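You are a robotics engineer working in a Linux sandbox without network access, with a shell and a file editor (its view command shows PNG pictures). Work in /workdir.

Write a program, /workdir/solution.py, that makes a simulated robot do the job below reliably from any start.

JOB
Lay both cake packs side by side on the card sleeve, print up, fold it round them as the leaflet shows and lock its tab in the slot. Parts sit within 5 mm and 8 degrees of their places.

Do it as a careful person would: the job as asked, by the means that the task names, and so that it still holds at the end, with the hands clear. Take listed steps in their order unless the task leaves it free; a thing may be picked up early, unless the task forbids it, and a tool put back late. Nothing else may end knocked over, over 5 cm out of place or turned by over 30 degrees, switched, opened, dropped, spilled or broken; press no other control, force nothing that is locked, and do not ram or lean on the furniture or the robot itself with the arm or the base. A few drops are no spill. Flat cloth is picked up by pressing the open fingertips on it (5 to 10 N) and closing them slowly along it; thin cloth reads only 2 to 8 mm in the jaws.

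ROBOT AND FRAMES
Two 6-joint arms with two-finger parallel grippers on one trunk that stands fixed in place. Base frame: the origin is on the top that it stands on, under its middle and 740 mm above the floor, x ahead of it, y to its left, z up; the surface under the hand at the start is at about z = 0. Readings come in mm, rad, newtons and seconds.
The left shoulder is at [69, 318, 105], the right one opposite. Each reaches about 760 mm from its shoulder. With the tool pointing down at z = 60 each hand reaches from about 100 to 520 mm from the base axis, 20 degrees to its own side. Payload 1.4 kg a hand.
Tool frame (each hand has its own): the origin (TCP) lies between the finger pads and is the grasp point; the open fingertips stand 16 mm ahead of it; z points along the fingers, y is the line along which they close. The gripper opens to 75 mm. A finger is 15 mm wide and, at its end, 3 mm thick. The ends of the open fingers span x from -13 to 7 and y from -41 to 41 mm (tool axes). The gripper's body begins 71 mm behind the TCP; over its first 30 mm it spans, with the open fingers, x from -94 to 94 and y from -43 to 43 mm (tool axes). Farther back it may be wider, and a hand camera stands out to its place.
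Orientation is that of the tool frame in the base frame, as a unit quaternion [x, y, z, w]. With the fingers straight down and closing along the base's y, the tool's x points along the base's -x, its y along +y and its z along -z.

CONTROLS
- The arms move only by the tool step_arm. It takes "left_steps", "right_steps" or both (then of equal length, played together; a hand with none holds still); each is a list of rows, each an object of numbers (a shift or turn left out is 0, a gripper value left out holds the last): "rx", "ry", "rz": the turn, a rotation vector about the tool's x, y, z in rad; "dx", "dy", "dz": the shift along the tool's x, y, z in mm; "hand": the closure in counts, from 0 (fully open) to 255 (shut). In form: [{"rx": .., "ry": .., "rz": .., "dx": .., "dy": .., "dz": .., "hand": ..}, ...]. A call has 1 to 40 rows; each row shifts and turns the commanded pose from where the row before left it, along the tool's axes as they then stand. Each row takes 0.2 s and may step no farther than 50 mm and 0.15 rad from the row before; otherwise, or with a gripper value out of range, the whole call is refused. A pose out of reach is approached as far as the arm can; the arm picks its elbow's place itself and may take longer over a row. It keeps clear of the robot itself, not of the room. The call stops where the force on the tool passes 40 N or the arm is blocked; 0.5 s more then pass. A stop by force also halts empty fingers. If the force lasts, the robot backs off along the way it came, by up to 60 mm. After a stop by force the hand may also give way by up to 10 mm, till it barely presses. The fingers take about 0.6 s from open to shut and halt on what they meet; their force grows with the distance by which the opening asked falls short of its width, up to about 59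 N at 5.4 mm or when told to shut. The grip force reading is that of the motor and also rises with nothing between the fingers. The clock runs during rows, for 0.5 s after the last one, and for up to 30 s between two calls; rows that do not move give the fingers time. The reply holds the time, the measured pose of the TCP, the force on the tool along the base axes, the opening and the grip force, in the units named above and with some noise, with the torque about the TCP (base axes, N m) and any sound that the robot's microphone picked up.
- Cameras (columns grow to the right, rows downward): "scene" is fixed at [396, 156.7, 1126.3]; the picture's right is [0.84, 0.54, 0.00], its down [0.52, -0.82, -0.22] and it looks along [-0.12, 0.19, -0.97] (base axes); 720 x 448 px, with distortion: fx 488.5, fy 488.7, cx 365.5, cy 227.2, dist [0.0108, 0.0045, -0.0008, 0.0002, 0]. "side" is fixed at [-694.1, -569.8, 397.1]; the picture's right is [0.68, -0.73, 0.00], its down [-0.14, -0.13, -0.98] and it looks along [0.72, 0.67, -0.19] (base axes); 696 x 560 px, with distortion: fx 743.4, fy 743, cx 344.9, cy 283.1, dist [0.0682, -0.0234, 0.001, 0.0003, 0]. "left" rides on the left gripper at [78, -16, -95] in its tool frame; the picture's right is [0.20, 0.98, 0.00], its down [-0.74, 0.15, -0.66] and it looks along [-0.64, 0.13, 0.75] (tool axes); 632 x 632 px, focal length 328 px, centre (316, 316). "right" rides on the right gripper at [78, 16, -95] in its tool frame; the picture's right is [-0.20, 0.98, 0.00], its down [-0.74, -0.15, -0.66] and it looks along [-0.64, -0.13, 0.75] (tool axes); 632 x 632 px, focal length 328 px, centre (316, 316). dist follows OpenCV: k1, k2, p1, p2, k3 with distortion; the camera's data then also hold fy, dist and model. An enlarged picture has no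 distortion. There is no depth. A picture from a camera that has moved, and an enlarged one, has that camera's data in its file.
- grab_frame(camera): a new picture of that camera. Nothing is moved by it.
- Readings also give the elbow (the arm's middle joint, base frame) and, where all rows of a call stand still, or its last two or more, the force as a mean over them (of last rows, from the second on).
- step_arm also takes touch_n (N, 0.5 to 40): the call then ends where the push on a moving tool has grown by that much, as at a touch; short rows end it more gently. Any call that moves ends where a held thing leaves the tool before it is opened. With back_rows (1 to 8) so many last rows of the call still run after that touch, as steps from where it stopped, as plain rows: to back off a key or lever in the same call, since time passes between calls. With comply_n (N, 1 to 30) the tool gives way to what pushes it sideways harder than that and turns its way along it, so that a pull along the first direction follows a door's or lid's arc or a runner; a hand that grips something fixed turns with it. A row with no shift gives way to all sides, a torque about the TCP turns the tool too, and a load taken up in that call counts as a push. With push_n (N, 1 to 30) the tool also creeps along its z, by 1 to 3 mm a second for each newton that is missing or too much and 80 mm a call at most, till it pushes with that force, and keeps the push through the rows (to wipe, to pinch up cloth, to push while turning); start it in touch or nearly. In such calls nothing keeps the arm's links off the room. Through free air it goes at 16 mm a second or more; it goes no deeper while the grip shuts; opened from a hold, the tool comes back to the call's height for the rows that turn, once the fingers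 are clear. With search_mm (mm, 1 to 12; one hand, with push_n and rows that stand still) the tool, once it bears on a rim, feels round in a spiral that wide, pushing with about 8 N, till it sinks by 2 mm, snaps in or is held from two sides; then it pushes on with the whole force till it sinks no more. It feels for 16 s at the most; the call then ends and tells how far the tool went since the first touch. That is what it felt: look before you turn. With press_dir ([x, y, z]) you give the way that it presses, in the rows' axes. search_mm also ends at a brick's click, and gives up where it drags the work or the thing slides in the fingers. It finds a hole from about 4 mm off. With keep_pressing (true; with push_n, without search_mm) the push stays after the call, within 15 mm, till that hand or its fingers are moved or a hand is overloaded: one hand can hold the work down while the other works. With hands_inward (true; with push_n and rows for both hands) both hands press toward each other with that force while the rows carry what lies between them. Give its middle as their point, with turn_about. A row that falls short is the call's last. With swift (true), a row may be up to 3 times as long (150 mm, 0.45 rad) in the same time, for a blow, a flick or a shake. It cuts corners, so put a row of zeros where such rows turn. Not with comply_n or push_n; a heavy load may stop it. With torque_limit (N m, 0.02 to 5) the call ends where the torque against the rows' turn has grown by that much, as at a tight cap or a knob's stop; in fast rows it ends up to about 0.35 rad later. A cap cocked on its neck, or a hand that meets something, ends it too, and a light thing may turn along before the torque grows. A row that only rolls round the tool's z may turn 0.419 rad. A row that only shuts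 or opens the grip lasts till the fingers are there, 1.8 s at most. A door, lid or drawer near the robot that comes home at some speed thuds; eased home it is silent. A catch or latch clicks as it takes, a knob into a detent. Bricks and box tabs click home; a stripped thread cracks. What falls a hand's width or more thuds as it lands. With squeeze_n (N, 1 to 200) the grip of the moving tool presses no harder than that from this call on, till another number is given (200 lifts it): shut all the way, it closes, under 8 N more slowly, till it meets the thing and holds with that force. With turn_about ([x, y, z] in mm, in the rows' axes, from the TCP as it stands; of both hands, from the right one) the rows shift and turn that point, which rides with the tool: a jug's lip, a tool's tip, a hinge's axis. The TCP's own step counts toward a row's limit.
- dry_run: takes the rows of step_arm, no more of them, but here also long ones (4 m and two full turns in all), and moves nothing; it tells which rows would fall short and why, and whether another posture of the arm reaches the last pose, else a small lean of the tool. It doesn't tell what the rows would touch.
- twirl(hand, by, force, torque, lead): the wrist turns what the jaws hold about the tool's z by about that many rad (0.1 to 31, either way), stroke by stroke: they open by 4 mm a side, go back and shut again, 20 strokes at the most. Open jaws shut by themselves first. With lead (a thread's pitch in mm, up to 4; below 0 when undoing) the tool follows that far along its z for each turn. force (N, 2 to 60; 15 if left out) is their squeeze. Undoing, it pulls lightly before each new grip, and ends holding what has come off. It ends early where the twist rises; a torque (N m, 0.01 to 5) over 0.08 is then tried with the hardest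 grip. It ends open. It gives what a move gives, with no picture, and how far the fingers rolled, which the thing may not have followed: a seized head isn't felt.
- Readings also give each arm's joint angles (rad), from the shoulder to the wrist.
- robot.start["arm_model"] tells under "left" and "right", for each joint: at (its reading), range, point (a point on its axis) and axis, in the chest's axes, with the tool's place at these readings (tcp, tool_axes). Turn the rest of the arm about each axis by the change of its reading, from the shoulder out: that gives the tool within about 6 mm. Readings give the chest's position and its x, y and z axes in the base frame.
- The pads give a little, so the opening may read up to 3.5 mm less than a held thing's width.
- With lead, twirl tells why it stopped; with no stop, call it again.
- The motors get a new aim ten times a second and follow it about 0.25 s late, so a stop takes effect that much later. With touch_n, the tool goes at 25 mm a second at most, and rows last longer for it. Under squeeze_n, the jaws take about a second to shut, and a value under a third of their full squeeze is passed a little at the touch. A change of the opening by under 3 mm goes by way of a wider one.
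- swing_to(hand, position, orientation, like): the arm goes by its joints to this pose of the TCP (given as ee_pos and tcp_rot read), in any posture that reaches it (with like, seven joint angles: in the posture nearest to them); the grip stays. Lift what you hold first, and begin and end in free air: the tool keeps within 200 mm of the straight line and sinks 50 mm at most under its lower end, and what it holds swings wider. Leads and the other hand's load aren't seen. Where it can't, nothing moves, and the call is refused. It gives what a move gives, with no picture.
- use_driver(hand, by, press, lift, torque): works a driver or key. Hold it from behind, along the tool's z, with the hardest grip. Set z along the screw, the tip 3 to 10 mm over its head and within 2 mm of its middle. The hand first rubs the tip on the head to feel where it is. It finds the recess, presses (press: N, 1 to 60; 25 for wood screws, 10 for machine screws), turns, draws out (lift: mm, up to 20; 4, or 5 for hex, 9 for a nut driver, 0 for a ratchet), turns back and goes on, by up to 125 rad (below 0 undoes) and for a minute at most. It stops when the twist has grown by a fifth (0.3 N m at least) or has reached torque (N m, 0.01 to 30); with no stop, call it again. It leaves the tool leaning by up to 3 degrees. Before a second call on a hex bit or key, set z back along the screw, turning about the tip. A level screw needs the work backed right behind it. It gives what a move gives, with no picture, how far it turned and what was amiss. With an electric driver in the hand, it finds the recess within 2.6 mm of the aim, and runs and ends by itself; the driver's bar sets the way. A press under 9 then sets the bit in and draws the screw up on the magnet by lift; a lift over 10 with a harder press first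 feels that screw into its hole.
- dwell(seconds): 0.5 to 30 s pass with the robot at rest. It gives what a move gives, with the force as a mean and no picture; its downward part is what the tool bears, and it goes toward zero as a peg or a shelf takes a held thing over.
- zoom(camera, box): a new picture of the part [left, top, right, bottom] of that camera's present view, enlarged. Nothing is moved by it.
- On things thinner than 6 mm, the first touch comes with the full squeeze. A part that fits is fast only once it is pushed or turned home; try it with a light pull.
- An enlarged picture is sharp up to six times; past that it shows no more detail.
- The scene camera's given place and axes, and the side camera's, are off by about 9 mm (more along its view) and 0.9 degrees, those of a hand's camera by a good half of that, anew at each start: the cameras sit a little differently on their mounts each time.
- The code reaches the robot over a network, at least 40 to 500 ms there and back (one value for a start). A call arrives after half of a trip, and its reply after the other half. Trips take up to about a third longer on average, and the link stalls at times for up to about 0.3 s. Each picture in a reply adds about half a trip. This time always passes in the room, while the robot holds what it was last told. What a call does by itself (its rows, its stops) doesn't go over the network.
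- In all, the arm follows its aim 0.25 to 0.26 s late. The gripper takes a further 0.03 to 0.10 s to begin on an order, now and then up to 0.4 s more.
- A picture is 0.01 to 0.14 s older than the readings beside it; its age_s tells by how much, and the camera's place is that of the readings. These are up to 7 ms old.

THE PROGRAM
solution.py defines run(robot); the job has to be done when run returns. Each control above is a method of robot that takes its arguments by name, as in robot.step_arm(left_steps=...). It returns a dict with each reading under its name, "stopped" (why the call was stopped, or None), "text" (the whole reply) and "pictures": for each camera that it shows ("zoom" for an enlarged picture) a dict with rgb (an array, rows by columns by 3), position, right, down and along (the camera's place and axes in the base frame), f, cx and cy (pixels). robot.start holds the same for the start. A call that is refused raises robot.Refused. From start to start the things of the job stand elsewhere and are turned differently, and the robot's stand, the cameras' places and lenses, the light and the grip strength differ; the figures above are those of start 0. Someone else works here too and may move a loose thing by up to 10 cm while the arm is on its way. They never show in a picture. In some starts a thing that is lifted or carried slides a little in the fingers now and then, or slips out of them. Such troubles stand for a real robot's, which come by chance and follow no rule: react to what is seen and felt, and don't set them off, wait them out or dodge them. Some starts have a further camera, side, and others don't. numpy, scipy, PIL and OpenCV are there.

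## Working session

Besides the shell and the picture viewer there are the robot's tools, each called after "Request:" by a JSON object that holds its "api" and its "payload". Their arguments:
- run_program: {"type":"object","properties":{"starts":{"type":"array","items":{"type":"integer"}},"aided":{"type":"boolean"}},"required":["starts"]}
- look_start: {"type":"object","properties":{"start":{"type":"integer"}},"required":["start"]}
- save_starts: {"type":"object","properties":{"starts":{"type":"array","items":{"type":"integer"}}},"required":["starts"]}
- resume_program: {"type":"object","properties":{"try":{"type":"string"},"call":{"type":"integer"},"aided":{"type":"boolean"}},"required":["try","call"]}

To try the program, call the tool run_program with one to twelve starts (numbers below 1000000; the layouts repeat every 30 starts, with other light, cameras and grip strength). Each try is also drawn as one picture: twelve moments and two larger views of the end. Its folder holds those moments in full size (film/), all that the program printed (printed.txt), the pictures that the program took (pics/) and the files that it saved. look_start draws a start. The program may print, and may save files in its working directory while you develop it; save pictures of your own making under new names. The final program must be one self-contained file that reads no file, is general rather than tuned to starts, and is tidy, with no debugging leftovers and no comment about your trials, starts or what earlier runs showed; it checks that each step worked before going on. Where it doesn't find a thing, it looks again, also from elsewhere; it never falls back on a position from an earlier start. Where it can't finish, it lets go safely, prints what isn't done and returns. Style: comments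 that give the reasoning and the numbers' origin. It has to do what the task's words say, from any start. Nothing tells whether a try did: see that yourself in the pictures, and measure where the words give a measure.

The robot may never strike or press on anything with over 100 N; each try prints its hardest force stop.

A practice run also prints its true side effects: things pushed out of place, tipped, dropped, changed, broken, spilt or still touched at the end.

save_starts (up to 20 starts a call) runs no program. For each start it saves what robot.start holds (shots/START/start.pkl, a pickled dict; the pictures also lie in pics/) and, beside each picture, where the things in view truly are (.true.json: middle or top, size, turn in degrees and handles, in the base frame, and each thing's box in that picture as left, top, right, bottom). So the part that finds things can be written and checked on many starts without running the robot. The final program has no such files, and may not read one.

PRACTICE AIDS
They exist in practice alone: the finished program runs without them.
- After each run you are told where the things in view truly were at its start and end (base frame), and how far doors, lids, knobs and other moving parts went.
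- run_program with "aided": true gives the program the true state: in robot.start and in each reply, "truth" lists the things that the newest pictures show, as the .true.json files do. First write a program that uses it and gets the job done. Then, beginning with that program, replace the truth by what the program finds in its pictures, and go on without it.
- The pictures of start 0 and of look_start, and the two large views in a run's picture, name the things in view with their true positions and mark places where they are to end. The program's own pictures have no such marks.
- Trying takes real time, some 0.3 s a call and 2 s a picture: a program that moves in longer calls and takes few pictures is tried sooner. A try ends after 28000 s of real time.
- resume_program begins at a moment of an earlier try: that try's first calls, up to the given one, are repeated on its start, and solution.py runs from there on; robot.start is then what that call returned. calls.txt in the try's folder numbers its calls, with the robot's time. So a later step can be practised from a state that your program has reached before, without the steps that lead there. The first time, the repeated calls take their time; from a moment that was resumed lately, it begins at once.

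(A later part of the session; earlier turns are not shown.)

```bash
cd /workdir; cat src/g_job.py
```

```text
# ------------------------------------------------------------------------------------ the job

GAP = 8.5       # left between the packs at first, for the finger that sets the second one down
PARALLAX = 0.6  # seen from one end, a pack on the sleeve seems so much farther off than it is
FIRST_PLACE = 34.0      # the pack next to the hinges is laid 1.5 mm short of the first of them
# The hinges' spring leans the locked sleeve over till its tab wall bears on the far pack. So that
# pack goes as near to the slot as it safely can; 2.5 mm nearer, it would bar the tab's way.
FAR_PLACE = -19.0
STAGGER = 31.0  # so far below the one on the top, a fingertip has good leverage on the tab wall
# How the card may stand with no hand on it: lying, curled, sprung back from the slot, or locked.
LYING_FOLDS = [FLAT_FOLDS, rad([3, 3, 66])]
CURLED_FOLDS = [rad([40, 26, 66]), rad([22, 15, 66])]
SPRUNG_FOLDS, LOCKED_FOLDS = rad([54, 52, 72]), rad([86, 94, 86])


class Job(Cell):
    """The steps of the job. Each looks at how things stand, so it can be begun again."""

    creased = False

    def sleeve(self):
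        return self.belief.things()[SLEEVE]

    def camera_side(self):
        """The hand works from the side of the sleeve that its arm is on."""
        return np.sign(placed(inv(self.sleeve()), [[*self.room.base, 0]])[0, Y])

    def hand_at(self, x, z, lean, tilt, finger=0.0):
        return self.sleeve() @ hand_at(x, z, lean, tilt, self.camera_side(), finger=finger)

    def on_sleeve(self, pack):
        """A pack's x and y in the sleeve's frame, and its angle from lying crosswise."""
        x, y, yaw = spot_of(inv(self.sleeve()) @ self.belief.things()[pack])
        return np.array([x, y + PARALLAX * self.camera_side(), wrapped(yaw - np.pi / 2, np.pi)])

    def disturb(self, mm, degrees):
        """Allow for the sleeve having moved so much, and the packs on it by a third of that."""
        for thing, share in (SLEEVE, 1), (PACKS[0], 1 / 3), (PACKS[1], 1 / 3):
            self.belief.loosen(thing, share * mm, share * degrees)

    # ---- sliding the sleeve

    def bring_sleeve(self):
        """Slide the flat sleeve to a place where the hand has room for the whole fold."""
        for strokes in range(36):
            sleeve, *packs = self.belief.spots()
            path, aside = self.slides.plan(sleeve, packs)
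            here, there = self.room.folding_room(path[[0, -1]])[0]
            gap = max(sleeve_to_pack(sleeve, pack) for pack in packs)
            if gap > 22 and here > max(min(there - 5 - strokes, 24), 0):
                return
            if aside:
                self.carry(PACKS[aside[0][0]], inv(self.sleeve()) @ flat(aside[0][1]))
            else:
                self.slide(SLEEVE, self.slides.stroke(path, packs), *SLEEVE_PRESSES)
        raise Setback('the sleeve does not get to a place with room for folding')

    def slide(self, thing, spots, presses, width, newtons):
        """Slide a thing through these spots under the two fingertips, as far as they have room."""
        moves = inv(flat(spots[0])) @ flat(spots)
        tools = flat(spots)[:, None] @ presses
        # The friction on the table, about 0.4 of the push, would tip the soft wrist.
        ways = np.gradient(placed(tools, FINGERTIPS), axis=0)
        pushes = DOWN + 0.4 * (ways / (norm(ways, axis=-1, keepdims=True) + 0.01)).mean(-2)
        boxes = self.boxes(set(PACKS) - {thing})
        room = np.stack([self.room.pressing_room(tools, width, n * pushes, boxes) for n in newtons], 1)
        room[0] = np.minimum(room[0], [self.room.pressing_room(tools[0], width, n * DOWN) for n in newtons])
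        room[0] = np.minimum(room[0], self.room.room_for(shift(z=30) @ tools[0], width))
        room = np.minimum.accumulate(room)
        merit = ((np.minimum(room, 15) + 15 * (room > -3)).clip(0).sum(0)
                 * np.linspace(1, 0.7, len(presses)) * np.power(newtons, 0.4)[:, None])
        hard, way = np.unravel_index(merit.argmax(), merit.shape)
        press, done = presses[way], room[:, hard, way] > -3
        if done.sum() < 2:
            raise Setback(f'the fingers cannot get at {NAMES[thing]}')
        if not self.hover(shift(z=30) @ flat(spots[0]) @ press, width, thing):
            return
        start = self.belief.things()[thing]
        pressed = self.press(start @ press, newtons[hard])
        try:
            self.glide(start @ moves[done] @ inv(start) @ pressed, force=newtons[hard] * pushes[done, way])
        finally:
            slid = spot_of(inv(start) @ self.tool() @ inv(pressed) @ start)
            self.belief.put(thing, start @ flat(slid))
            self.belief.loosen(thing, 5 + 0.1 * norm(slid[:2]) + 20 * abs(slid[2]), 3 + 15 * abs(slid[2]))
        self.debug(('stroke', spot_of(moves[done][-1]), slid, newtons[hard], way))
        self.draw_back()
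        self.look([thing])

    # ---- laying the packs

    def drag_out(self, pack):
        """Drag a pack that no grip fits to where the hand has room."""
        spot, other = self.belief.spots()[[pack, 3 - pack]]
        angle, length = rad(np.arange(0, 360, 15)), np.arange(0, 125, 5)[:, None]
        spots = spot + length[..., None] * np.c_[np.cos(angle), np.sin(angle), 0 * angle]
        free = self.room.resting_room(spots, other)
        merit = np.minimum(self.room.upright_room(spots), 30) + np.minimum(free, 15) - length / 20
        merit[~np.logical_and.accumulate(free > np.minimum(free[0], 0) - 3) | (length < 20)] = -np.inf
        last, way = np.unravel_index(merit.argmax(), merit.shape)
        if not last:
            raise Setback('a pack is out of reach')
        self.slide(pack, spots[:last + 1, way], *PACK_PRESSES)

    def choose_grip(self, pack, place):
        """A grip and opening that fit where the pack is and is to go, and the place for it."""
        T, places = self.belief.things()[pack], place @ turn(Z, np.array([0, np.pi]))
        q = self.room.joints_for(T @ GRIPS)
        there = self.room.joints_for((self.sleeve() @ places)[:, None] @ GRIPS)
        room = np.minimum(self.room.gripping_room(T, GRIPS),
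                          self.room.gripping_room(self.sleeve() @ places, GRIPS))
        merit = np.minimum(room, 30) - 20 * AWKWARD - 2 * np.nan_to_num(norm(there - q, axis=-1))
        # A leaning grip tips the pack a little: good enough to park it, not to lay it in place.
        merit[(room < -4) | (place[Z, 3] > CARD / 2) & (AWKWARD > 1)] = -np.inf
        widths = np.array([OPEN, 64, 56])
        others = self.boxes(set(PACKS) - {pack})
        beside = np.array([self.room.clearance(q, width, others) for width in widths])
        merit = merit + (2 * np.minimum(beside, 0) + widths[:, None] / 4)[:, None]
        width, way, grip = np.unravel_index(merit.argmax(), merit.shape)
        if not np.isfinite(merit.max()):
            return None
        return GRIPS[grip], widths[width], places[way]

    def pick_up(self, pack, place):
        """Grip a pack and lift it. Returns its place, turned the way that suits the grip."""
        for _ in range(5):
            choice = self.choose_grip(pack, place)
            if choice is None:
                return None
            grip, width, turned = choice
            if self.hover(shift(z=HOVER - GRIP_HEIGHT) @ self.belief.things()[pack] @ grip, width, pack):
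                break
        else:
            raise Setback('things do not stay where they are')
        T = self.belief.things()[pack]
        self.go(shift(z=HOVER - GRIP_HEIGHT - 6) @ T @ grip)
        self.arm.settle(1.2 if width < OPEN else 3)
        self.go(T @ grip, 8)
        self.belief.loosen(pack, 2, 2)
        if self.tool()[Z, 3] > (T @ grip)[Z, 3] + 9:
            raise Setback('the fingers came down on something')
        self.arm.settle(2.5)
        self.arm.grip(0, squeeze=15)
        if not self.holds_pack():
            self.belief.loosen(pack, 20, 10)
            raise Setback('the fingers did not get the pack')
        # The pads centre it and line it up; along them it stays as it lay.
        held = vector_of(inv(grip) @ inv(T) @ self.tool()) * [1, 0, 1, 0, 1, 0]
        self.belief.put(pack, inv(grip @ pose(held)), [5, 0.5, 3, 0.02, 0.07, 0.02])
        self.belief.held = pack
        self.rise(24, 8)
        return turned

    def holds_pack(self):
        # The pads give, so a pack reads up to 3.5 mm less than its width; held askew it reads more.
        return PACK[Y] - 4.5 < self.arm.width < PACK[Y] + 10

    def check_hold(self):
        if not self.holds_pack():
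            raise Setback('the pack slipped out of the fingers')

    def release(self, height, width, spread=2.0):
        """Open the hand and rise. The pack is then below it, to within about `spread` mm."""
        pack, T = self.belief.held, self.tool() @ self.load()
        self.belief.held = None
        self.belief.put(pack, shift(z=height) @ flat(spot_of(T)), [spread, spread, 0, 0, 0, spread / 50])
        self.arm.grip(width)
        self.rise(HOVER - GRIP_HEIGHT, 6)

    def carry(self, pack, place, aside=0.0):
        """Move a pack to this pose in the sleeve's frame, coming in from `aside` along its x."""
        turned = self.pick_up(pack, place)
        if turned is None:
            sleeve, *packs = self.belief.spots()
            cost, spot = self.slides.parking(packs[pack - 1], packs[2 - pack], sleeve[None])
            if cost == np.inf or place[Z, 3] < CARD / 2:
                return self.drag_out(pack)
            return self.carry(pack, inv(self.sleeve()) @ flat(spot))

        def over(height, x=0.0):
            return self.sleeve() @ shift(x, 0, height) @ turned @ inv(self.load())

        self.check_hold()
        self.travel_to(over(22, aside))
        self.check_hold()
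        self.glance()
        self.go(over(22))
        self.arm.settle()
        self.go(over(5), 6)
        self.arm.settle(0.9)
        self.check_hold()
        self.go(over(-2), 3)
        self.release(place[Z, 3], PACK[Y] + (4 if aside else 12))
        self.belief.loosen(SLEEVE, 1, 0.5)
        if aside:
            self.belief.loosen(3 - pack, 2, 1)
        if pack not in self.glance():
            self.look([pack])

    def lies_at(self, pack, x, play=2.5):
        return (np.abs(self.on_sleeve(pack) - [x, 0, 0]) < [play, 2.1, rad(4)]).all()

    def lay_packs(self):
        """Lay the packs crosswise on the base panel, the one next to the hinges first."""
        places = FIRST_PLACE, FIRST_PLACE - PACK[Y] - GAP
        self.look([SLEEVE, *PACKS])
        for _ in range(8):
            if not self.creased and self.room.folding_room(self.belief.spots()[:1])[0] < -8:
                self.bring_sleeve()
            first, second = sorted(PACKS, key=lambda pack: norm(self.on_sleeve(pack)[:2] - [36, 0]))
            if self.lies_at(first, places[0], 5) and self.lies_at(second, places[1] + 2.5, 5):
                return
            crosswise = shift(0, -PARALLAX * self.camera_side(), CARD) @ turn(Z, np.pi / 2)
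            if self.lies_at(first, places[0]):
                x = self.on_sleeve(first)[X] - PACK[Y] - GAP
                self.carry(second, shift(x) @ crosswise, aside=-15)
            else:
                self.carry(first, shift(places[0]) @ crosswise)
        raise Setback('the packs do not come to lie in their places')

    def packs_within(self, along, across, degrees):
        """Whether both packs are so near (mm along and across the sleeve) to their places."""
        spots = np.array(sorted(map(self.on_sleeve, PACKS), key=lambda spot: -spot[X]))
        spots[:, X] -= PACK_PLACES
        return (np.abs(spots) < [along, across, rad(degrees)]).all()

    def snug_packs(self):
        """Nudge the far pack off the slot. The side wall will bring the near one up to it."""
        if not self.packs_within(12, 4.7, 7.5):
            self.lay_packs()
        pack = min(PACKS, key=lambda pack: self.on_sleeve(pack)[X])

        def beside(x, z):
            return self.hand_at(x - PACK[Y] / 2, z, *NUDGING, -OPEN / 2)

        # Seen from beyond, the pack's glossy side mirrors the lip. So the camera stays just over
        # its top, 33 mm from the sleeve's middle, from where the lip still shows.
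        view = beside(-33 - (inv(self.sleeve()) @ beside(0, 58) @ self.mount)[X, 3], 58)
        self.travel_to(view, OPEN)
        aim = FAR_PLACE
        for nudges in range(4):
            if len(self.glance()) < 3:
                raise Setback('packs and sleeve cannot be made out')
            x = self.on_sleeve(pack)[X]
            if x > FAR_PLACE - 1.3 or nudges == 3:
                return
            if nudges:
                aim += min(0.7 * (FAR_PLACE - x), 2)
            self.go(beside(x - 8, 54))
            self.go(beside(x - 7, 20), 6)
            self.arm.settle()
            self.go(beside(aim, 20), 2)
            self.arm.settle()
            self.debug(('square', 2, x))
            self.go(beside(x - 6, 54), 6)
            self.go(view)
            self.belief.loosen(SLEEVE, 1.5, 0.5)
            self.belief.loosen(pack, 3, 1.5)

    # ---- folding

    def see_folds(self, guesses):
        """Measure the hinges, which are likely to be near one of these guesses."""
        self.belief.bend(guesses[0], 8)
        self.guesses = list(guesses)
        self.look([SLEEVE, *PACKS])

    def curled(self):
        """Whether the top stands steep enough to be pushed over, with its tab wall bent."""
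        side, top, tab = np.degrees(self.belief.folds())
        return side + top > 42 and tab > 52

    def locked(self):
        return np.abs(self.belief.folds() - LOCKED_FOLDS).max() < rad(12)

    def pinching(self, folds, along=PINCH_DEPTH):
        """The pose with the tab wall between the pads, and the fingertips `along` from its hinge."""
        return self.hand_at(*on_panel(folds, 3, along), pinch_tilt(self.camera_side(), self.arm.side))

    def pinch(self):
        """Take hold of the tab wall. Returns the hinges' angles as it is then held."""
        def astride(along):
            # Opened by 26 mm, with the lower fingertip no nearer to the table than 5.5 mm.
            x, z, slope = on_panel(np.degrees(self.belief.folds()), 3, along)
            lean = max(slope, PINCH_LEAN)
            return self.hand_at(x, max(z, 5.5 + 13 * np.cos(rad(lean))), lean,
                                pinch_tilt(self.camera_side(), self.arm.side))

        self.travel_to(shift(z=25) @ astride(62), 26)
        self.creased = True
        self.go(astride(62))
        # The hand's errors are other ones in this slanting posture, so it looks once more.
        self.glance([SLEEVE])
        self.debug(('astride', 62))
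        folds = np.degrees(self.belief.folds())
        self.go(astride(45), 6)
        self.arm.settle()
        if folds.sum() > PINCH_LEAN:
            self.go(self.pinching(folds), 6)
            self.arm.settle()
        else:
            # Jaws that shut askew on card that lies on the table jerk it from under the packs.
            # So the lower finger first lifts the wall, till that lies along the pads.
            self.go(astride(18), 8)
            low, folds = folds + [0, 0, PINCH_LEAN - folds.sum()], np.maximum(folds, [18, 14, 0])
            self.go(self.pinching(low), 3, width=14)
            self.glide([self.pinching(row) for row in between([low, folds], [1.5, 1.5, 3])])
        self.debug(('astride', 18))
        self.arm.grip(0, squeeze=15)
        self.debug(('pinched', 0))
        return folds

    def crease(self):
        """Bend the hinges so far that the card stays curled toward the packs."""
        stages = [self.pinch()] + CREASING
        for folds, goal in zip(stages, stages[1:]):
            # Card reads 1.1 to 1.8 mm in the jaws, and nothing reads 0.
            if not 0.5 < self.arm.width < 4:
                raise Setback('the fingers do not hold the tab wall')
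            self.belief.bend(rad(goal), 8)
            self.glide([self.pinching(row) for row in between([folds, goal], [2.5, 3, 6])])
        self.arm.grip(30)
        self.go(self.pinching(CREASING[-1], 75), 8)
        self.disturb(9, 4)
        self.see_folds(CURLED_FOLDS + LYING_FOLDS)
        if not self.curled():
            raise Setback('the card does not stay curled')

    def move_tips(self, top, outer, tilt):
        """Bring one fingertip to `top` and the other to `outer` (x, z)."""
        across = np.subtract(top, outer)
        lean = 90 + np.degrees(np.arctan2(across[1], across[0]))
        # The jaws make a change of under 3 mm by way of a wider opening.
        width = norm(across) if abs(norm(across) - self.arm.width) > 3 else None
        self.go(self.hand_at(*np.add(top, outer) / 2, lean, tilt), 5, width)

    def see_tab(self):
        """Where (x, z) the end of the tab is now."""
        self.disturb(2, 1)
        self.belief.bend(self.belief.folds().copy(), 4)
        if SLEEVE not in self.glance():
            raise Setback('the tab cannot be made out')
        return (panel_frames(self.belief.folds())[3] @ shift(PANELS[3] / 2 + TAB))[[X, Z], 3]

    def nip(self, width, narrower, inward, lift):
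        """Close and shift the hand a little, with its fingertips still STAGGER apart in height."""
        tool = self.belief.tool(self.arm.goal)
        lean = np.arcsin(STAGGER / narrower) - np.arcsin(STAGGER / width)
        pivot = shift(*placed(tool, [[0, 0, TIP]])[0]) @ turn(Z, self.belief.spots()[SLEEVE, 2])
        self.go(pivot @ shift(inward, 0, lift) @ turn(Y, -lean) @ inv(pivot) @ tool, 4, narrower)

    def tuck_in(self, width):
        """Lower the tab into the slot by sight. Returns whether it clicked."""
        # The arm can't make small sideways moves, but the opening can: each mm of closing
        # brings the tab 1.4 mm inward. It sinks 1.5 mm for each mm that the hand does.
        aim, self.arm.clicked = SLOT + 0.3, False
        for _ in range(16):
            x, z = self.see_tab()
            self.debug(('tab', x, z, aim))
            if self.arm.clicked:
                break
            if z < 7.5 and abs(aim - x) < 0.8:
                hover = self.belief.tool(self.arm.goal)
                self.glide(shift(z=np.array([-0.4, -0.7, -0.7]) * z) @ hover,
                           force=np.outer([0, 0.5, 1], 3 * DOWN))
                if self.arm.clicked:
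                    break
                aim -= np.clip(self.see_tab()[0] - SLOT, -1.5, 1.5)
                self.debug(('missed', aim))
                self.go(shift(z=1.5) @ hover, 3)
            elif z < CARD + 0.7:
                self.rise(max(self.arm.miss() - 3, 2.5))
            else:
                narrower = np.clip(width - np.clip((aim - x) / 1.4, -4, 4), 42, 66)
                inward = min(aim - x, 3) if width == narrower == 42 else 0
                self.nip(width, narrower, inward, np.clip((5.5 - z) / 1.5, -8, 0))
                width = narrower
        return self.arm.clicked

    def push_over(self, tilt):
        """Lay the top over the packs with one fingertip, and open the hand beside it."""
        def pushing(side, top, lean, off=3.0, tilt=tilt, width=0.0):
            return self.hand_at(*on_panel((side, top, 0), 2, PUSHED_AT, off)[:2], lean, tilt, width / 2)

        side, top = np.degrees(self.belief.folds()[:2])
        start = side, top, np.interp(side + top, [42, 66, 160], [30, 49, 76])
        stages = [stage for stage in PUSHING_OVER[:-1] if stage[0] + stage[1] > side + top + 10]
        self.travel_to(pushing(*start, 28, tilt + 6), 0)
        self.disturb(2, 1)
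        self.belief.bend(SPRUNG_FOLDS, 8)
        self.glide([pushing(*row) for row in between([start, start, *stages, PUSHING_OVER[-1]], [2.5, 3, 3])])
        self.arm.settle(2)
        self.debug(('square', 0))
        # A sliding fingertip would drag the top along. So the hand shifts as it opens, and the
        # jaws, which follow their orders sooner than the arm, get them a row later.
        widths = np.r_[0:72:6, 66]
        self.glide([pushing(*PUSHING_OVER[-1], width=width) for width in widths[1:]], widths[:-1])
        self.disturb(4, 2)
        self.belief.bend(rad([90, 81, 66]), 7)
        if SLEEVE not in self.glance():
            self.belief.bend(SPRUNG_FOLDS, 8)
            raise Setback('the top cannot be made out')
        self.debug(('square', 1))

    def lock(self):
        """Push the curled card over the packs and steer the tab into the slot."""
        if self.locked():
            return
        if not self.curled():
            self.crease()
        # This is the last chance to put right a pack that has been moved.
        if not self.packs_within(7.5, 4.7, 7.5):
            self.lay_packs()
        if min(self.on_sleeve(pack)[X] for pack in PACKS) < FAR_PLACE - 2.2:
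            self.snug_packs()
        tilt = max(LOCK_TILTS, key=lambda tilt: min(
            self.room.room_for(self.sleeve() @ lock_poses(self.camera_side(), tilt), 40).min(), 5))
        self.push_over(tilt)
        # If the side wall still leans out, the fingertip drags the top on: 0.76 mm for each degree.
        drag = np.clip(0.76 * (91 - np.degrees(self.belief.folds()[0])), 0, 9)
        if drag:
            self.go(shift(*self.sleeve()[:3, X] * -drag) @ self.belief.tool(self.arm.goal), 2)
            self.debug(('square', 2))
        # One fingertip holds the top down, but still 12 mm above the packs so that the tab
        # clears the lip. The other comes down beyond the tab wall's hinge and bends that square.
        top = np.array([-3.0 - drag, 56.0])
        for outer in (-68, 66), (-68, 48), (-66, 36), (-58, 28), (-51, top[1] - STAGGER):
            self.move_tips(top, outer, tilt)
        self.belief.bend(rad([86, 87, 87]), 5)
        clicked = self.tuck_in(norm(top - outer))
        self.go(self.hand_at(top[X], 52, 110, tilt, 32), 6, width=64)
        self.go(self.hand_at(-28, 120, 110, tilt, 32))
        self.see_folds([LOCKED_FOLDS, SPRUNG_FOLDS][::1 if clicked else -1])
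        if not self.locked():
            raise Setback('the tab did not lock')

    def retire(self):
        self.step_aside(self.outline(PACKS))

    # ---- setbacks

    def draw_back(self):
        """Take the fingers 45 mm off the work: along themselves, or else where there is room."""
        tool = self.belief.tool(self.arm.goal)
        outward = np.r_[tool[:2, 3] - self.room.base, 0] / norm(tool[:2, 3] - self.room.base)
        ways = np.array([-tool[:3, Z] + DOWN / -2, -DOWN, outward - DOWN, -outward - DOWN])
        ways = ways / norm(ways, axis=-1, keepdims=True) * np.arange(0, 50, 9)[:, None, None]
        tools = shift(*np.moveaxis(ways, -1, 0)) @ tool
        room = self.room.clearance(self.belief.readings_for(tools), self.arm.width)
        free = np.logical_and.accumulate(room > np.minimum(room[0], 0) - 3)
        way = free.sum(0).argmax()
        self.glide(tools[free[:, way], way])

    def let_go(self):
        """Set down what is held, and take the fingers off the work, as far as that goes."""
        if self.belief.held and self.holds_pack():
            with suppress(Setback):
                self.rise(-(self.tool() @ self.load())[Z, 3], 5)
        with suppress(Setback):
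            if not self.belief.held:
                self.arm.grip(min(self.arm.width + 8, OPEN))
            elif self.holds_pack():
                self.release(CARD / 2, PACK[Y] + 12, 4)
            else:
                self.release(CARD / 2, OPEN, 15)
        if self.tool()[Z, 3] < (200 if self.creased else 80):
            with suppress(Setback):
                self.draw_back()

    def persist(self, step):
        """Do a step; after a setback let go, look at everything anew and try again."""
        for attempt in range(10):
            try:
                if attempt:
                    self.let_go()
                    self.disturb(9, 4)
                    if self.creased:
                        self.guesses = [self.belief.folds().copy(), *LYING_FOLDS, *CURLED_FOLDS,
                                        SPRUNG_FOLDS, LOCKED_FOLDS]
                    self.look([SLEEVE, *PACKS])
                return step(self)
            except (Setback, self.robot.Refused) as setback:
                print('Setback:', setback)
                if "robot's body" in str(setback):
                    self.room.wariness += 3
        raise Setback('it kept going wrong')

    def prepare(self):
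        self.survey()
        self.slides = Slides(self.room)


def run(robot):
    steps = {'finding the things': Job.prepare, 'making room for the fold': Job.bring_sleeve,
             'laying the packs on the sleeve': Job.lay_packs,
             'drawing the packs together': Job.snug_packs, 'folding and locking': Job.lock,
             'taking the hand away': Job.retire}
    job, left = None, list(steps)
    try:
        job = Job(robot)
        for name, step in steps.items():
            job.persist(step)
            left.remove(name)
    except Setback as setback:
        print(f"Giving up, as {setback}. Not done: {', '.join(left)}.")
        for step in (Job.let_go, Job.retire) if job else ():
            with suppress(Setback, robot.Refused):
                step(job)
        return
    if job.packs_within(5, 5, 8):
        print('Both packs are in the sleeve, and its tab is locked.')
    else:
        print('Not done: the tab is locked, but a pack lies over 5 mm or 8 degrees off its place.')
```

```bash
cd /workdir; cat src/e_motion.py src/f_cell.py
```

```text
# ---------------------------------------------------------------------------- moving the arm

def pose_read(reply, name):
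    T = shift(*reply[name + '_ee_pos'])
    T[:3, :3] = Rotation.from_quat(reply[name + '_tcp_rot']).as_matrix()
    return T


ARM_NAMES = {1: 'left', -1: 'right'}


class Arm:
    """Drives one arm so that its joints come to read what is asked for.

    Friction leaves each joint short of its command, and weight pulls it down. Both are
    learnt from the moves through free air and added to the commands.
    """

    def __init__(self, robot, side, weight_torques):
        self.robot, self.side, self.name = robot, side, ARM_NAMES[side]
        self.weight_torques = weight_torques
        self.clicked = False
        self.take(robot.start)
        self.aim = links(self.q, side)[-1]          # the commanded pose that rows start from
        self.goal, self.heading, self.trim = self.q, np.zeros(6), np.zeros(6)
        # The sums of a ridge regression for each joint, on heading, weight and a constant.
        self.squares, self.products = np.array([np.diag([0.2, 1.0, 0.5])] * 6), np.zeros((6, 3))

    def take(self, reply):
        self.q = joints_for(pose_read(reply, self.name), self.side)
        self.width, self.angles = reply[self.name + '_grip_width'], reply[self.name + '_joint angles']
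        self.clicked |= 'click' in reply['text']

    def causes(self):
        return np.stack([self.heading, self.weight_torques(self.goal), np.ones(6)], -1)

    def lead(self):
        """How far the command has to be ahead of the goal."""
        return (np.linalg.solve(self.squares, self.products[..., None])[..., 0] * self.causes()).sum(-1)

    def learn(self):
        causes, lag = self.causes(), joints_for(self.aim, self.side) - self.q
        if np.abs(lag).max() < 0.1:
            self.squares = self.squares + causes[:, :, None] * causes[:, None]
            self.products = self.products + causes * lag[:, None]

    def head_for(self, q, change, least, force=(0, 0, 0)):
        """The rows that take the command on to this goal."""
        self.heading = np.where(np.abs(change) > least, np.sign(change), self.heading)
        self.goal, rows = q, []
        command = links(q + self.lead() + self.trim + bearing(q, self.side, force), self.side)[-1]
        for T in straight(self.aim, command, 45, 0.14):
            step = vector_of(inv(self.aim) @ T).tolist()
            rows.append(dict(zip(('dx', 'dy', 'dz', 'rx', 'ry', 'rz'), step)))
            self.aim = T
        return rows

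    def restate(self):
        """Give the command anew, in full: a row that is cut short leaves it somewhere else."""
        with suppress(self.robot.Refused):
            self.take(self.robot.swing_to(
                hand=self.name, position=self.aim[:3, 3].tolist(), like=self.angles,
                orientation=Rotation.from_matrix(self.aim[:3, :3]).as_quat().tolist()))

    def send(self, rows, **options):
        for first in range(0, len(rows), 40):
            reply = self.robot.step_arm(**{self.name + '_steps': rows[first:first + 40]}, **options)
            self.take(reply)
            short = [line for line in reply['text'].splitlines() if 'out of reach' in line]
            if reply['stopped'] or short:
                self.goal, self.trim = self.q, np.zeros(6)
                self.aim = links(self.q + self.lead(), self.side)[-1]
                self.restate()
                raise Setback(reply['stopped'] or short[0])

    @staticmethod
    def closure(width):
        return int(np.clip(round(255 * (1 - width / OPEN)), 0, 255))

    def follow(self, path, width=None, force=(0, 0, 0), **options):
        """Go through these postures, one to a row, with these openings and pushing so hard."""
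        if not (slack(path) > -0.05).all():
            raise Setback('the hand cannot reach that far')
        rows = []
        for q, opening, push in zip(path, np.broadcast_to(width, len(path)),
                                    np.broadcast_to(force, (len(path), 3))):
            hand = {} if opening is None else {'hand': self.closure(opening)}
            rows += [{**row, **hand} for row in self.head_for(q, q - self.goal, 4e-4, push)]
        self.send(rows, **options)

    def grip(self, width, squeeze=200):
        self.send([{'hand': self.closure(width)}, {}], squeeze_n=squeeze)

    def miss(self):
        """How far (mm) the fingertips are from their goal."""
        tips = placed(links(np.array([self.q, self.goal]), self.side)[-1], FINGERTIPS)
        return norm(tips[0] - tips[1], axis=-1).max()

    def settle(self, within=1.2):
        """Trim the command till the hand is there. Only for a hand that touches nothing."""
        for _ in range(3):
            miss, trim, error = self.miss(), self.trim, self.goal - self.q
            if miss < within:
                break
            self.trim = trim + 0.9 * error
            self.send(self.head_for(self.goal, error, 3e-3))
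            # A hand that comes no nearer is touching something after all.
            if self.miss() > max(0.8 * miss, 8):
                self.trim = trim
                self.send(self.head_for(self.goal, error, 3e-3))
                raise Setback('the hand is held back')


# ---------------------------------------------------------------------- looking and moving

SLEEVE, PACKS = 0, (1, 2)
NAMES = 'the sleeve', 'a pack', 'a pack'


class Cell:
    """The robot with what it knows: how it looks at things and gets from place to place."""

    def __init__(self, robot):
        self.robot = robot
        scene = self.scene_picture(robot.start['pictures']['scene'])
        self.leaflet, share = find_leaflet(scene, scene.given)
        if share < 0.3:
            raise Setback('the leaflet is not to be seen')
        # The arm on whose side most of the green and yellow lies does the job.
        cells = on_table(grid(np.arange(-400, 700, 6), np.arange(-800, 800, 6)))
        coloured = scene.mask.any(0) & ~leaflet_blot(scene, scene.given, self.leaflet)
        cells = cells[scene.at(coloured, scene.pixels(scene.given, cells))]
        if not len(cells):
            raise Setback('nothing lies on the table')
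        self.standing = np.median(cells[:, :2], 0)
        side = 1 if self.standing[Y] > 0 else -1
        self.idle = joints_for(pose_read(robot.start, ARM_NAMES[-side]), -side)
        azimuth = np.arctan2(*(self.standing - arm_base(side))[::-1])
        self.belief = Belief(side, np.array([-side * azimuth, 0.5, 1.7, 0.8, np.pi / 2, 0]))
        self.arm = Arm(robot, side, self.belief.weight_torques)
        self.lens = Picture(robot.start['pictures'][self.arm.name])
        self.mount = inv(pose_read(robot.start, self.arm.name)) @ self.lens.given
        self.scenes, self.lost, self.margin = [scene], {SLEEVE, *PACKS}, 40
        self.guesses = []       # the hinge angles that the card may have, till it is seen again
        self.doubted = set()    # the things that a picture has belied since they last showed
        self.measure_room()

    @staticmethod
    def scene_picture(data):
        picture = Picture(data)
        picture.mount, picture.joints = None, None
        return picture.sort_colours(picture.given, on_table(grid(range(-200, 300, 12), range(-300, 300, 12))))

    def measure_room(self):
        """Find leaflet and table anew, with the scene camera's pose as it is now known."""
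        camera = self.belief.camera(self.scenes[0])
        self.leaflet = max((find_leaflet(picture, camera, self.leaflet) for picture in self.scenes[:3]),
                           key=lambda found: found[1])[0]
        # Packs and sleeve can fence off a part of the table, so it is sought beyond the packs too.
        beside = [placed(self.belief.things()[pack], on_table(grid([-65, 65], [-58, 58])))[:, :2]
                  for pack in set(PACKS) - self.lost]
        table = Table(self.scenes[:3], camera, self.leaflet, np.vstack([self.standing, *beside]))
        self.room = Room(self.belief, self.leaflet, table, self.idle)

    # ---- moving

    def tool(self):
        return self.belief.tool(self.arm.q)

    def boxes(self, things):
        boxes = zip(self.belief.boxes(self.arm.q), BOX_HALF, BOX_THING)
        return [(T, half) for T, half, thing in boxes if thing in things]

    def obstacles(self):
        maybe = [box for folds in self.guesses
                 for box in zip(self.belief.things()[SLEEVE] @ panel_frames(folds)[2:], BOX_HALF[2:])]
        # A lost pack may stand anywhere on the table.
        table = shift(z=PACK[Z] * bool(self.lost & set(PACKS))) @ TABLE_BOX[0], TABLE_BOX[1]
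        return [table] + maybe + self.boxes({SLEEVE, *PACKS} - self.lost - {self.belief.held})

    def load(self):
        return self.belief.things()[self.belief.held] if self.belief.held else None

    def travel(self, q, width=None):
        """Go round all obstacles to this posture, and take up this opening on the way."""
        arm = self.arm
        path = self.room.route(arm.goal, q, self.margin, arm.width if width is None else width,
                               self.obstacles(), self.load())
        self.belief.leave(norm(q - arm.goal))
        arm.trim = np.zeros(6)
        arm.follow(path, width)
        if arm.miss() > 3.5:
            arm.restate()
        arm.learn()
        if arm.miss() > 25:
            raise Setback('the hand did not get there')

    def travel_to(self, tool, width=None):
        q = self.belief.readings_for(tool)
        if not slack(q) > 0:
            raise Setback('the hand cannot reach that far')
        self.travel(q, width)

    def glide(self, tools, width=None, **options):
        start = self.arm.goal
        self.arm.follow(self.belief.readings_for(np.asarray(tools)), width, **options)
        self.belief.leave(norm(self.arm.goal - start))

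    def go(self, tool, step=12.0, width=None, **options):
        """Go straight to this pose."""
        self.glide(straight(self.belief.tool(self.arm.goal), tool, step, 0.008 * step), width, **options)

    def rise(self, mm, step=12.0, width=None):
        self.go(shift(z=mm) @ self.belief.tool(self.arm.goal), step, width)

    def press(self, tool, newtons):
        """Bear down on what lies at about this pose. Returns the pose at which the hand rests."""
        self.go(shift(z=5) @ tool)
        self.arm.settle(1.5)
        self.glide(shift(z=[2, 0, 0, 0]) @ tool, force=np.outer([0, 0, 0.5, 1], DOWN * newtons))
        # Asking for the pose that it has come to relaxes the wrist, so both fingers bear alike.
        self.glide([self.tool()], force=DOWN * newtons)
        return self.tool()

    # ---- looking

    def hand_picture(self):
        reply = self.robot.grab_frame(camera=self.arm.name)
        self.arm.clicked |= 'click' in reply['text']
        picture = Picture(reply['pictures'][self.arm.name])
        picture.mount = self.mount
        picture.joints = joints_for(picture.given @ inv(self.mount), self.arm.side)
        camera = self.belief.camera(picture)
        cells = camera[:2, 3] + grid(range(-400, 400, 12), range(-400, 400, 12))
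        picture.sort_colours(camera, on_table(cells[self.room.table.inside(cells).min(-1) > 20]))
        mount = self.mount @ pose(self.belief.x[Belief.AT['mount']])
        picture.blind = (leaflet_blot(picture, camera, self.leaflet)
                         | gripper_blot(picture, mount, self.arm.width))
        return picture

    def glance(self, things=(SLEEVE, *PACKS)):
        """Look from where the hand is. Returns the things that showed well."""
        picture = self.hand_picture()
        if self.arm.width > OPEN - 1:
            self.belief.see_fingertips(picture)
        things = [thing for thing in things if thing not in self.lost]
        if self.guesses:
            self.belief.choose_folds(picture, things, self.guesses)
        shown, self.belied = self.belief.see(picture, things)
        self.doubted = (self.doubted - shown) | self.belied
        if SLEEVE in shown:
            self.guesses = []
        return shown

    def viewpoint(self, points, unlike=()):
        """A nearby posture from which the hand's camera sees these points, other than `unlike`."""
        room, lens, middle = self.room, self.lens, points.mean(0)
        lens.light = lens.rgb[..., 0]
        hidden = gripper_blot(lens, self.mount, OPEN)
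        boxes = self.obstacles()

        def score(q):
            camera = room.frames(q)[-1] @ self.mount
            uv = lens.pixels(camera, points)
            ray = camera[:, :3, 3] - middle
            distance = norm(ray, axis=-1)
            sight = middle + ray[:, None] * np.array([[0.25], [0.5], [0.75]])
            merit = (16 * (lens.shows(uv, 25) & ~lens.at(hidden, uv)).mean(-1)
                     + 2 * (ray * -camera[:, :3, Z]).sum(-1) / distance
                     + 5 * np.minimum(ray[:, Z] / distance, 0.75) - distance / 120
                     - 5 * (leaflet_distance(sight, self.leaflet).min(-1) < 30)
                     - 0.7 * norm(q - self.arm.goal, axis=-1)
                     - np.maximum(max(self.margin + 5, 28) - room.clearance(q, OPEN, boxes), 0) / 3)
            for before in unlike:
                merit += 2.5 * np.minimum(norm((q - before)[:, 3:], axis=-1), 1.2)
            return merit
        return search(score, self.arm.goal, 0.5, 60, 80)[0]

    def outline(self, things):
        return np.concatenate([placed(T, CORNERS * half) for T, half in self.boxes(things)])

    def look(self, things):
        """Measure these things and those in doubt; any that are not there are searched for."""
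        tried, wanted = [], set(things) | self.doubted
        for _ in range(5):
            self.find()
            self.travel(self.viewpoint(self.outline(wanted), tried), OPEN)
            tried.append(self.arm.goal)
            wanted -= self.glance()
            if len(tried) > 1:
                self.lost |= wanted & self.belied
            wanted |= self.doubted
            if not wanted:
                return
        raise Setback(f'{NAMES[min(wanted)]} cannot be made out')

    def hover(self, tool, width, thing):
        """Go to this pose over a thing. Returns whether everything still lies where it did."""
        def unmoved():
            change = self.belief.spots() - before
            return np.hypot(norm(change[:, :2], axis=-1), 80 * wrapped(change[:, 2])).max() < 10

        before = self.belief.spots()
        self.travel_to(tool, width)
        # The last look comes this late, because someone may have moved things meanwhile.
        if thing not in self.glance() or self.doubted:
            self.rise(40)
            self.look([thing])
            if not unmoved():
                return False
            self.travel_to(tool, width)
            self.glance()
        return unmoved()

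    def step_aside(self, points):
        """Lift the arm out of the scene camera's view of these points."""
        scene, boxes = self.scenes[0], self.obstacles()
        spots = scene.pixels(scene.given, points)

        def score(q):
            P = self.room.balls(q, OPEN)[0]
            apart = norm(scene.pixels(scene.given, P[:, :15, None]) - spots, axis=-1).min(1)
            return (np.minimum(apart, 70).mean(-1) / 8 - 0.5 * norm(q - self.arm.goal, axis=-1)
                    - np.maximum(130 - P[..., Z].min(-1), 0) / 10
                    - np.maximum(self.margin + 25 - self.room.clearance(q, OPEN, boxes), 0) / 2)
        self.travel(search(score, self.arm.goal, 0.6, 30, 64)[0], OPEN)

    def pick_out(self, picture, camera):
        """Search a picture for the lost things. Returns hints at those still lost."""
        ignored = softened(leaflet_blot(picture, camera, self.leaflet)) > 0.05
        hints = []
        for thing in sorted(self.lost):
            if thing == SLEEVE and self.guesses:
                continue
            if thing == SLEEVE:
                middle, share = find_oblong(picture, camera, GREEN, [np.ptp(SLEEVE_ENDS), CARD_WIDTH, CARD], ignored)
                ends = spot_of(flat(middle) @ turn(Z, np.array([0, np.pi])) @ shift(-SLEEVE_MIDDLE))
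                slots = [slot_showing(picture, camera, end) for end in ends]
                spot, found = ends[np.argmax(slots)], share > 0.6 and abs(slots[0] - slots[1]) > 0.05
            else:
                for other in set(PACKS) - self.lost:
                    ignored = ignored | (softened(picture.blot(camera, self.outline([other]))) > 0.1)
                spot, share = find_oblong(picture, camera, YELLOW, PACK, ignored)
                found = share > 0.55
            if found:
                self.lost.remove(thing)
                self.belief.put(thing, flat(spot), [25, 25, 0, 0, 0, 0.12])
                self.belief.see(picture, [thing])
            elif share > 0.1:
                hints.append(spot)
        if self.lost == {SLEEVE} and self.guesses:
            # A creased sleeve is no plain oblong, but it lies under the packs.
            first, second = self.belief.spots()[1:]
            under = flat(np.r_[(first + second)[:2] / 2, first[2]]) @ turn(Z, rad([-90, 90]))
            ways = under @ shift(-PACK_PLACES.mean())
            tails = picture.pixels(camera, placed(ways, grid([75, 100, 125], [-20, 20], [20, 70])))
            self.belief.put(SLEEVE, ways[picture.at(picture.mask[GREEN], tails).mean(-1).argmax()],
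                            [6, 6, 0, 0, 0, 0.06])
            self.lost.clear()
        return hints

    def find(self):
        """Find the lost things: with the scene camera and the arm aside, or with the hand's."""
        hiding, tried, hints = [], [], []
        unseen = on_table(self.room.base + grid(range(-540, 600, 60), range(-540, 600, 60)))
        unseen = unseen[(self.room.table.inside(unseen).min(-1) > 0)
                        & (leaflet_distance(unseen, self.leaflet) > 30)]
        for attempt in range(10):
            if not self.lost:
                return
            if attempt in (0, 2, 6) or not len(unseen):
                hiding.append(self.room.balls(self.arm.q, OPEN)[0][:15])
                self.step_aside(np.concatenate(hiding + [on_table(np.tile(self.standing, (15, 1)))]))
                picture = self.scene_picture(self.robot.grab_frame(camera='scene')['pictures']['scene'])
                picture.joints = self.arm.q
                picture.blind = leaflet_blot(picture, self.belief.camera(picture), self.leaflet)
                self.scenes.append(picture)
                if len(self.scenes) == 2:
                    self.measure_room()
            else:
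                # Glare can wash a pack out altogether, so the table is also searched without a hint.
                spot = unseen[norm(unseen[:, :2] - self.standing, axis=-1).argmin()]
                spot = hints[0] if hints and attempt % 2 else spot
                round_it = placed(flat(spot), on_table(grid([-150, 50, 250], [-80, 80])))
                self.travel(self.viewpoint(round_it, tried), OPEN)
                tried.append(self.arm.goal)
                picture = self.hand_picture()
                uv = picture.pixels(self.belief.camera(picture), unseen)
                shown = picture.shows(uv, 60) & ~picture.at(picture.blind, uv)
                unseen = unseen[~shown & (norm(unseen[:, :2] - spot[:2], axis=-1) > 90)]
            hints = self.pick_out(picture, self.belief.camera(picture)) or hints
        if self.lost:
            raise Setback(f'{NAMES[min(self.lost)]} is not to be found')

    def survey(self):
        """Find everything, and calibrate the arm on views with the wrist in different postures."""
        self.find()
        tried = []
        for things in ((SLEEVE, *PACKS), (SLEEVE,), PACKS, (SLEEVE,)):
            self.travel(self.viewpoint(self.outline(things), tried), OPEN)
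            tried.append(self.arm.goal)
            self.glance()
        self.belief.pin_world()
        self.measure_room()
        self.margin = 14
```

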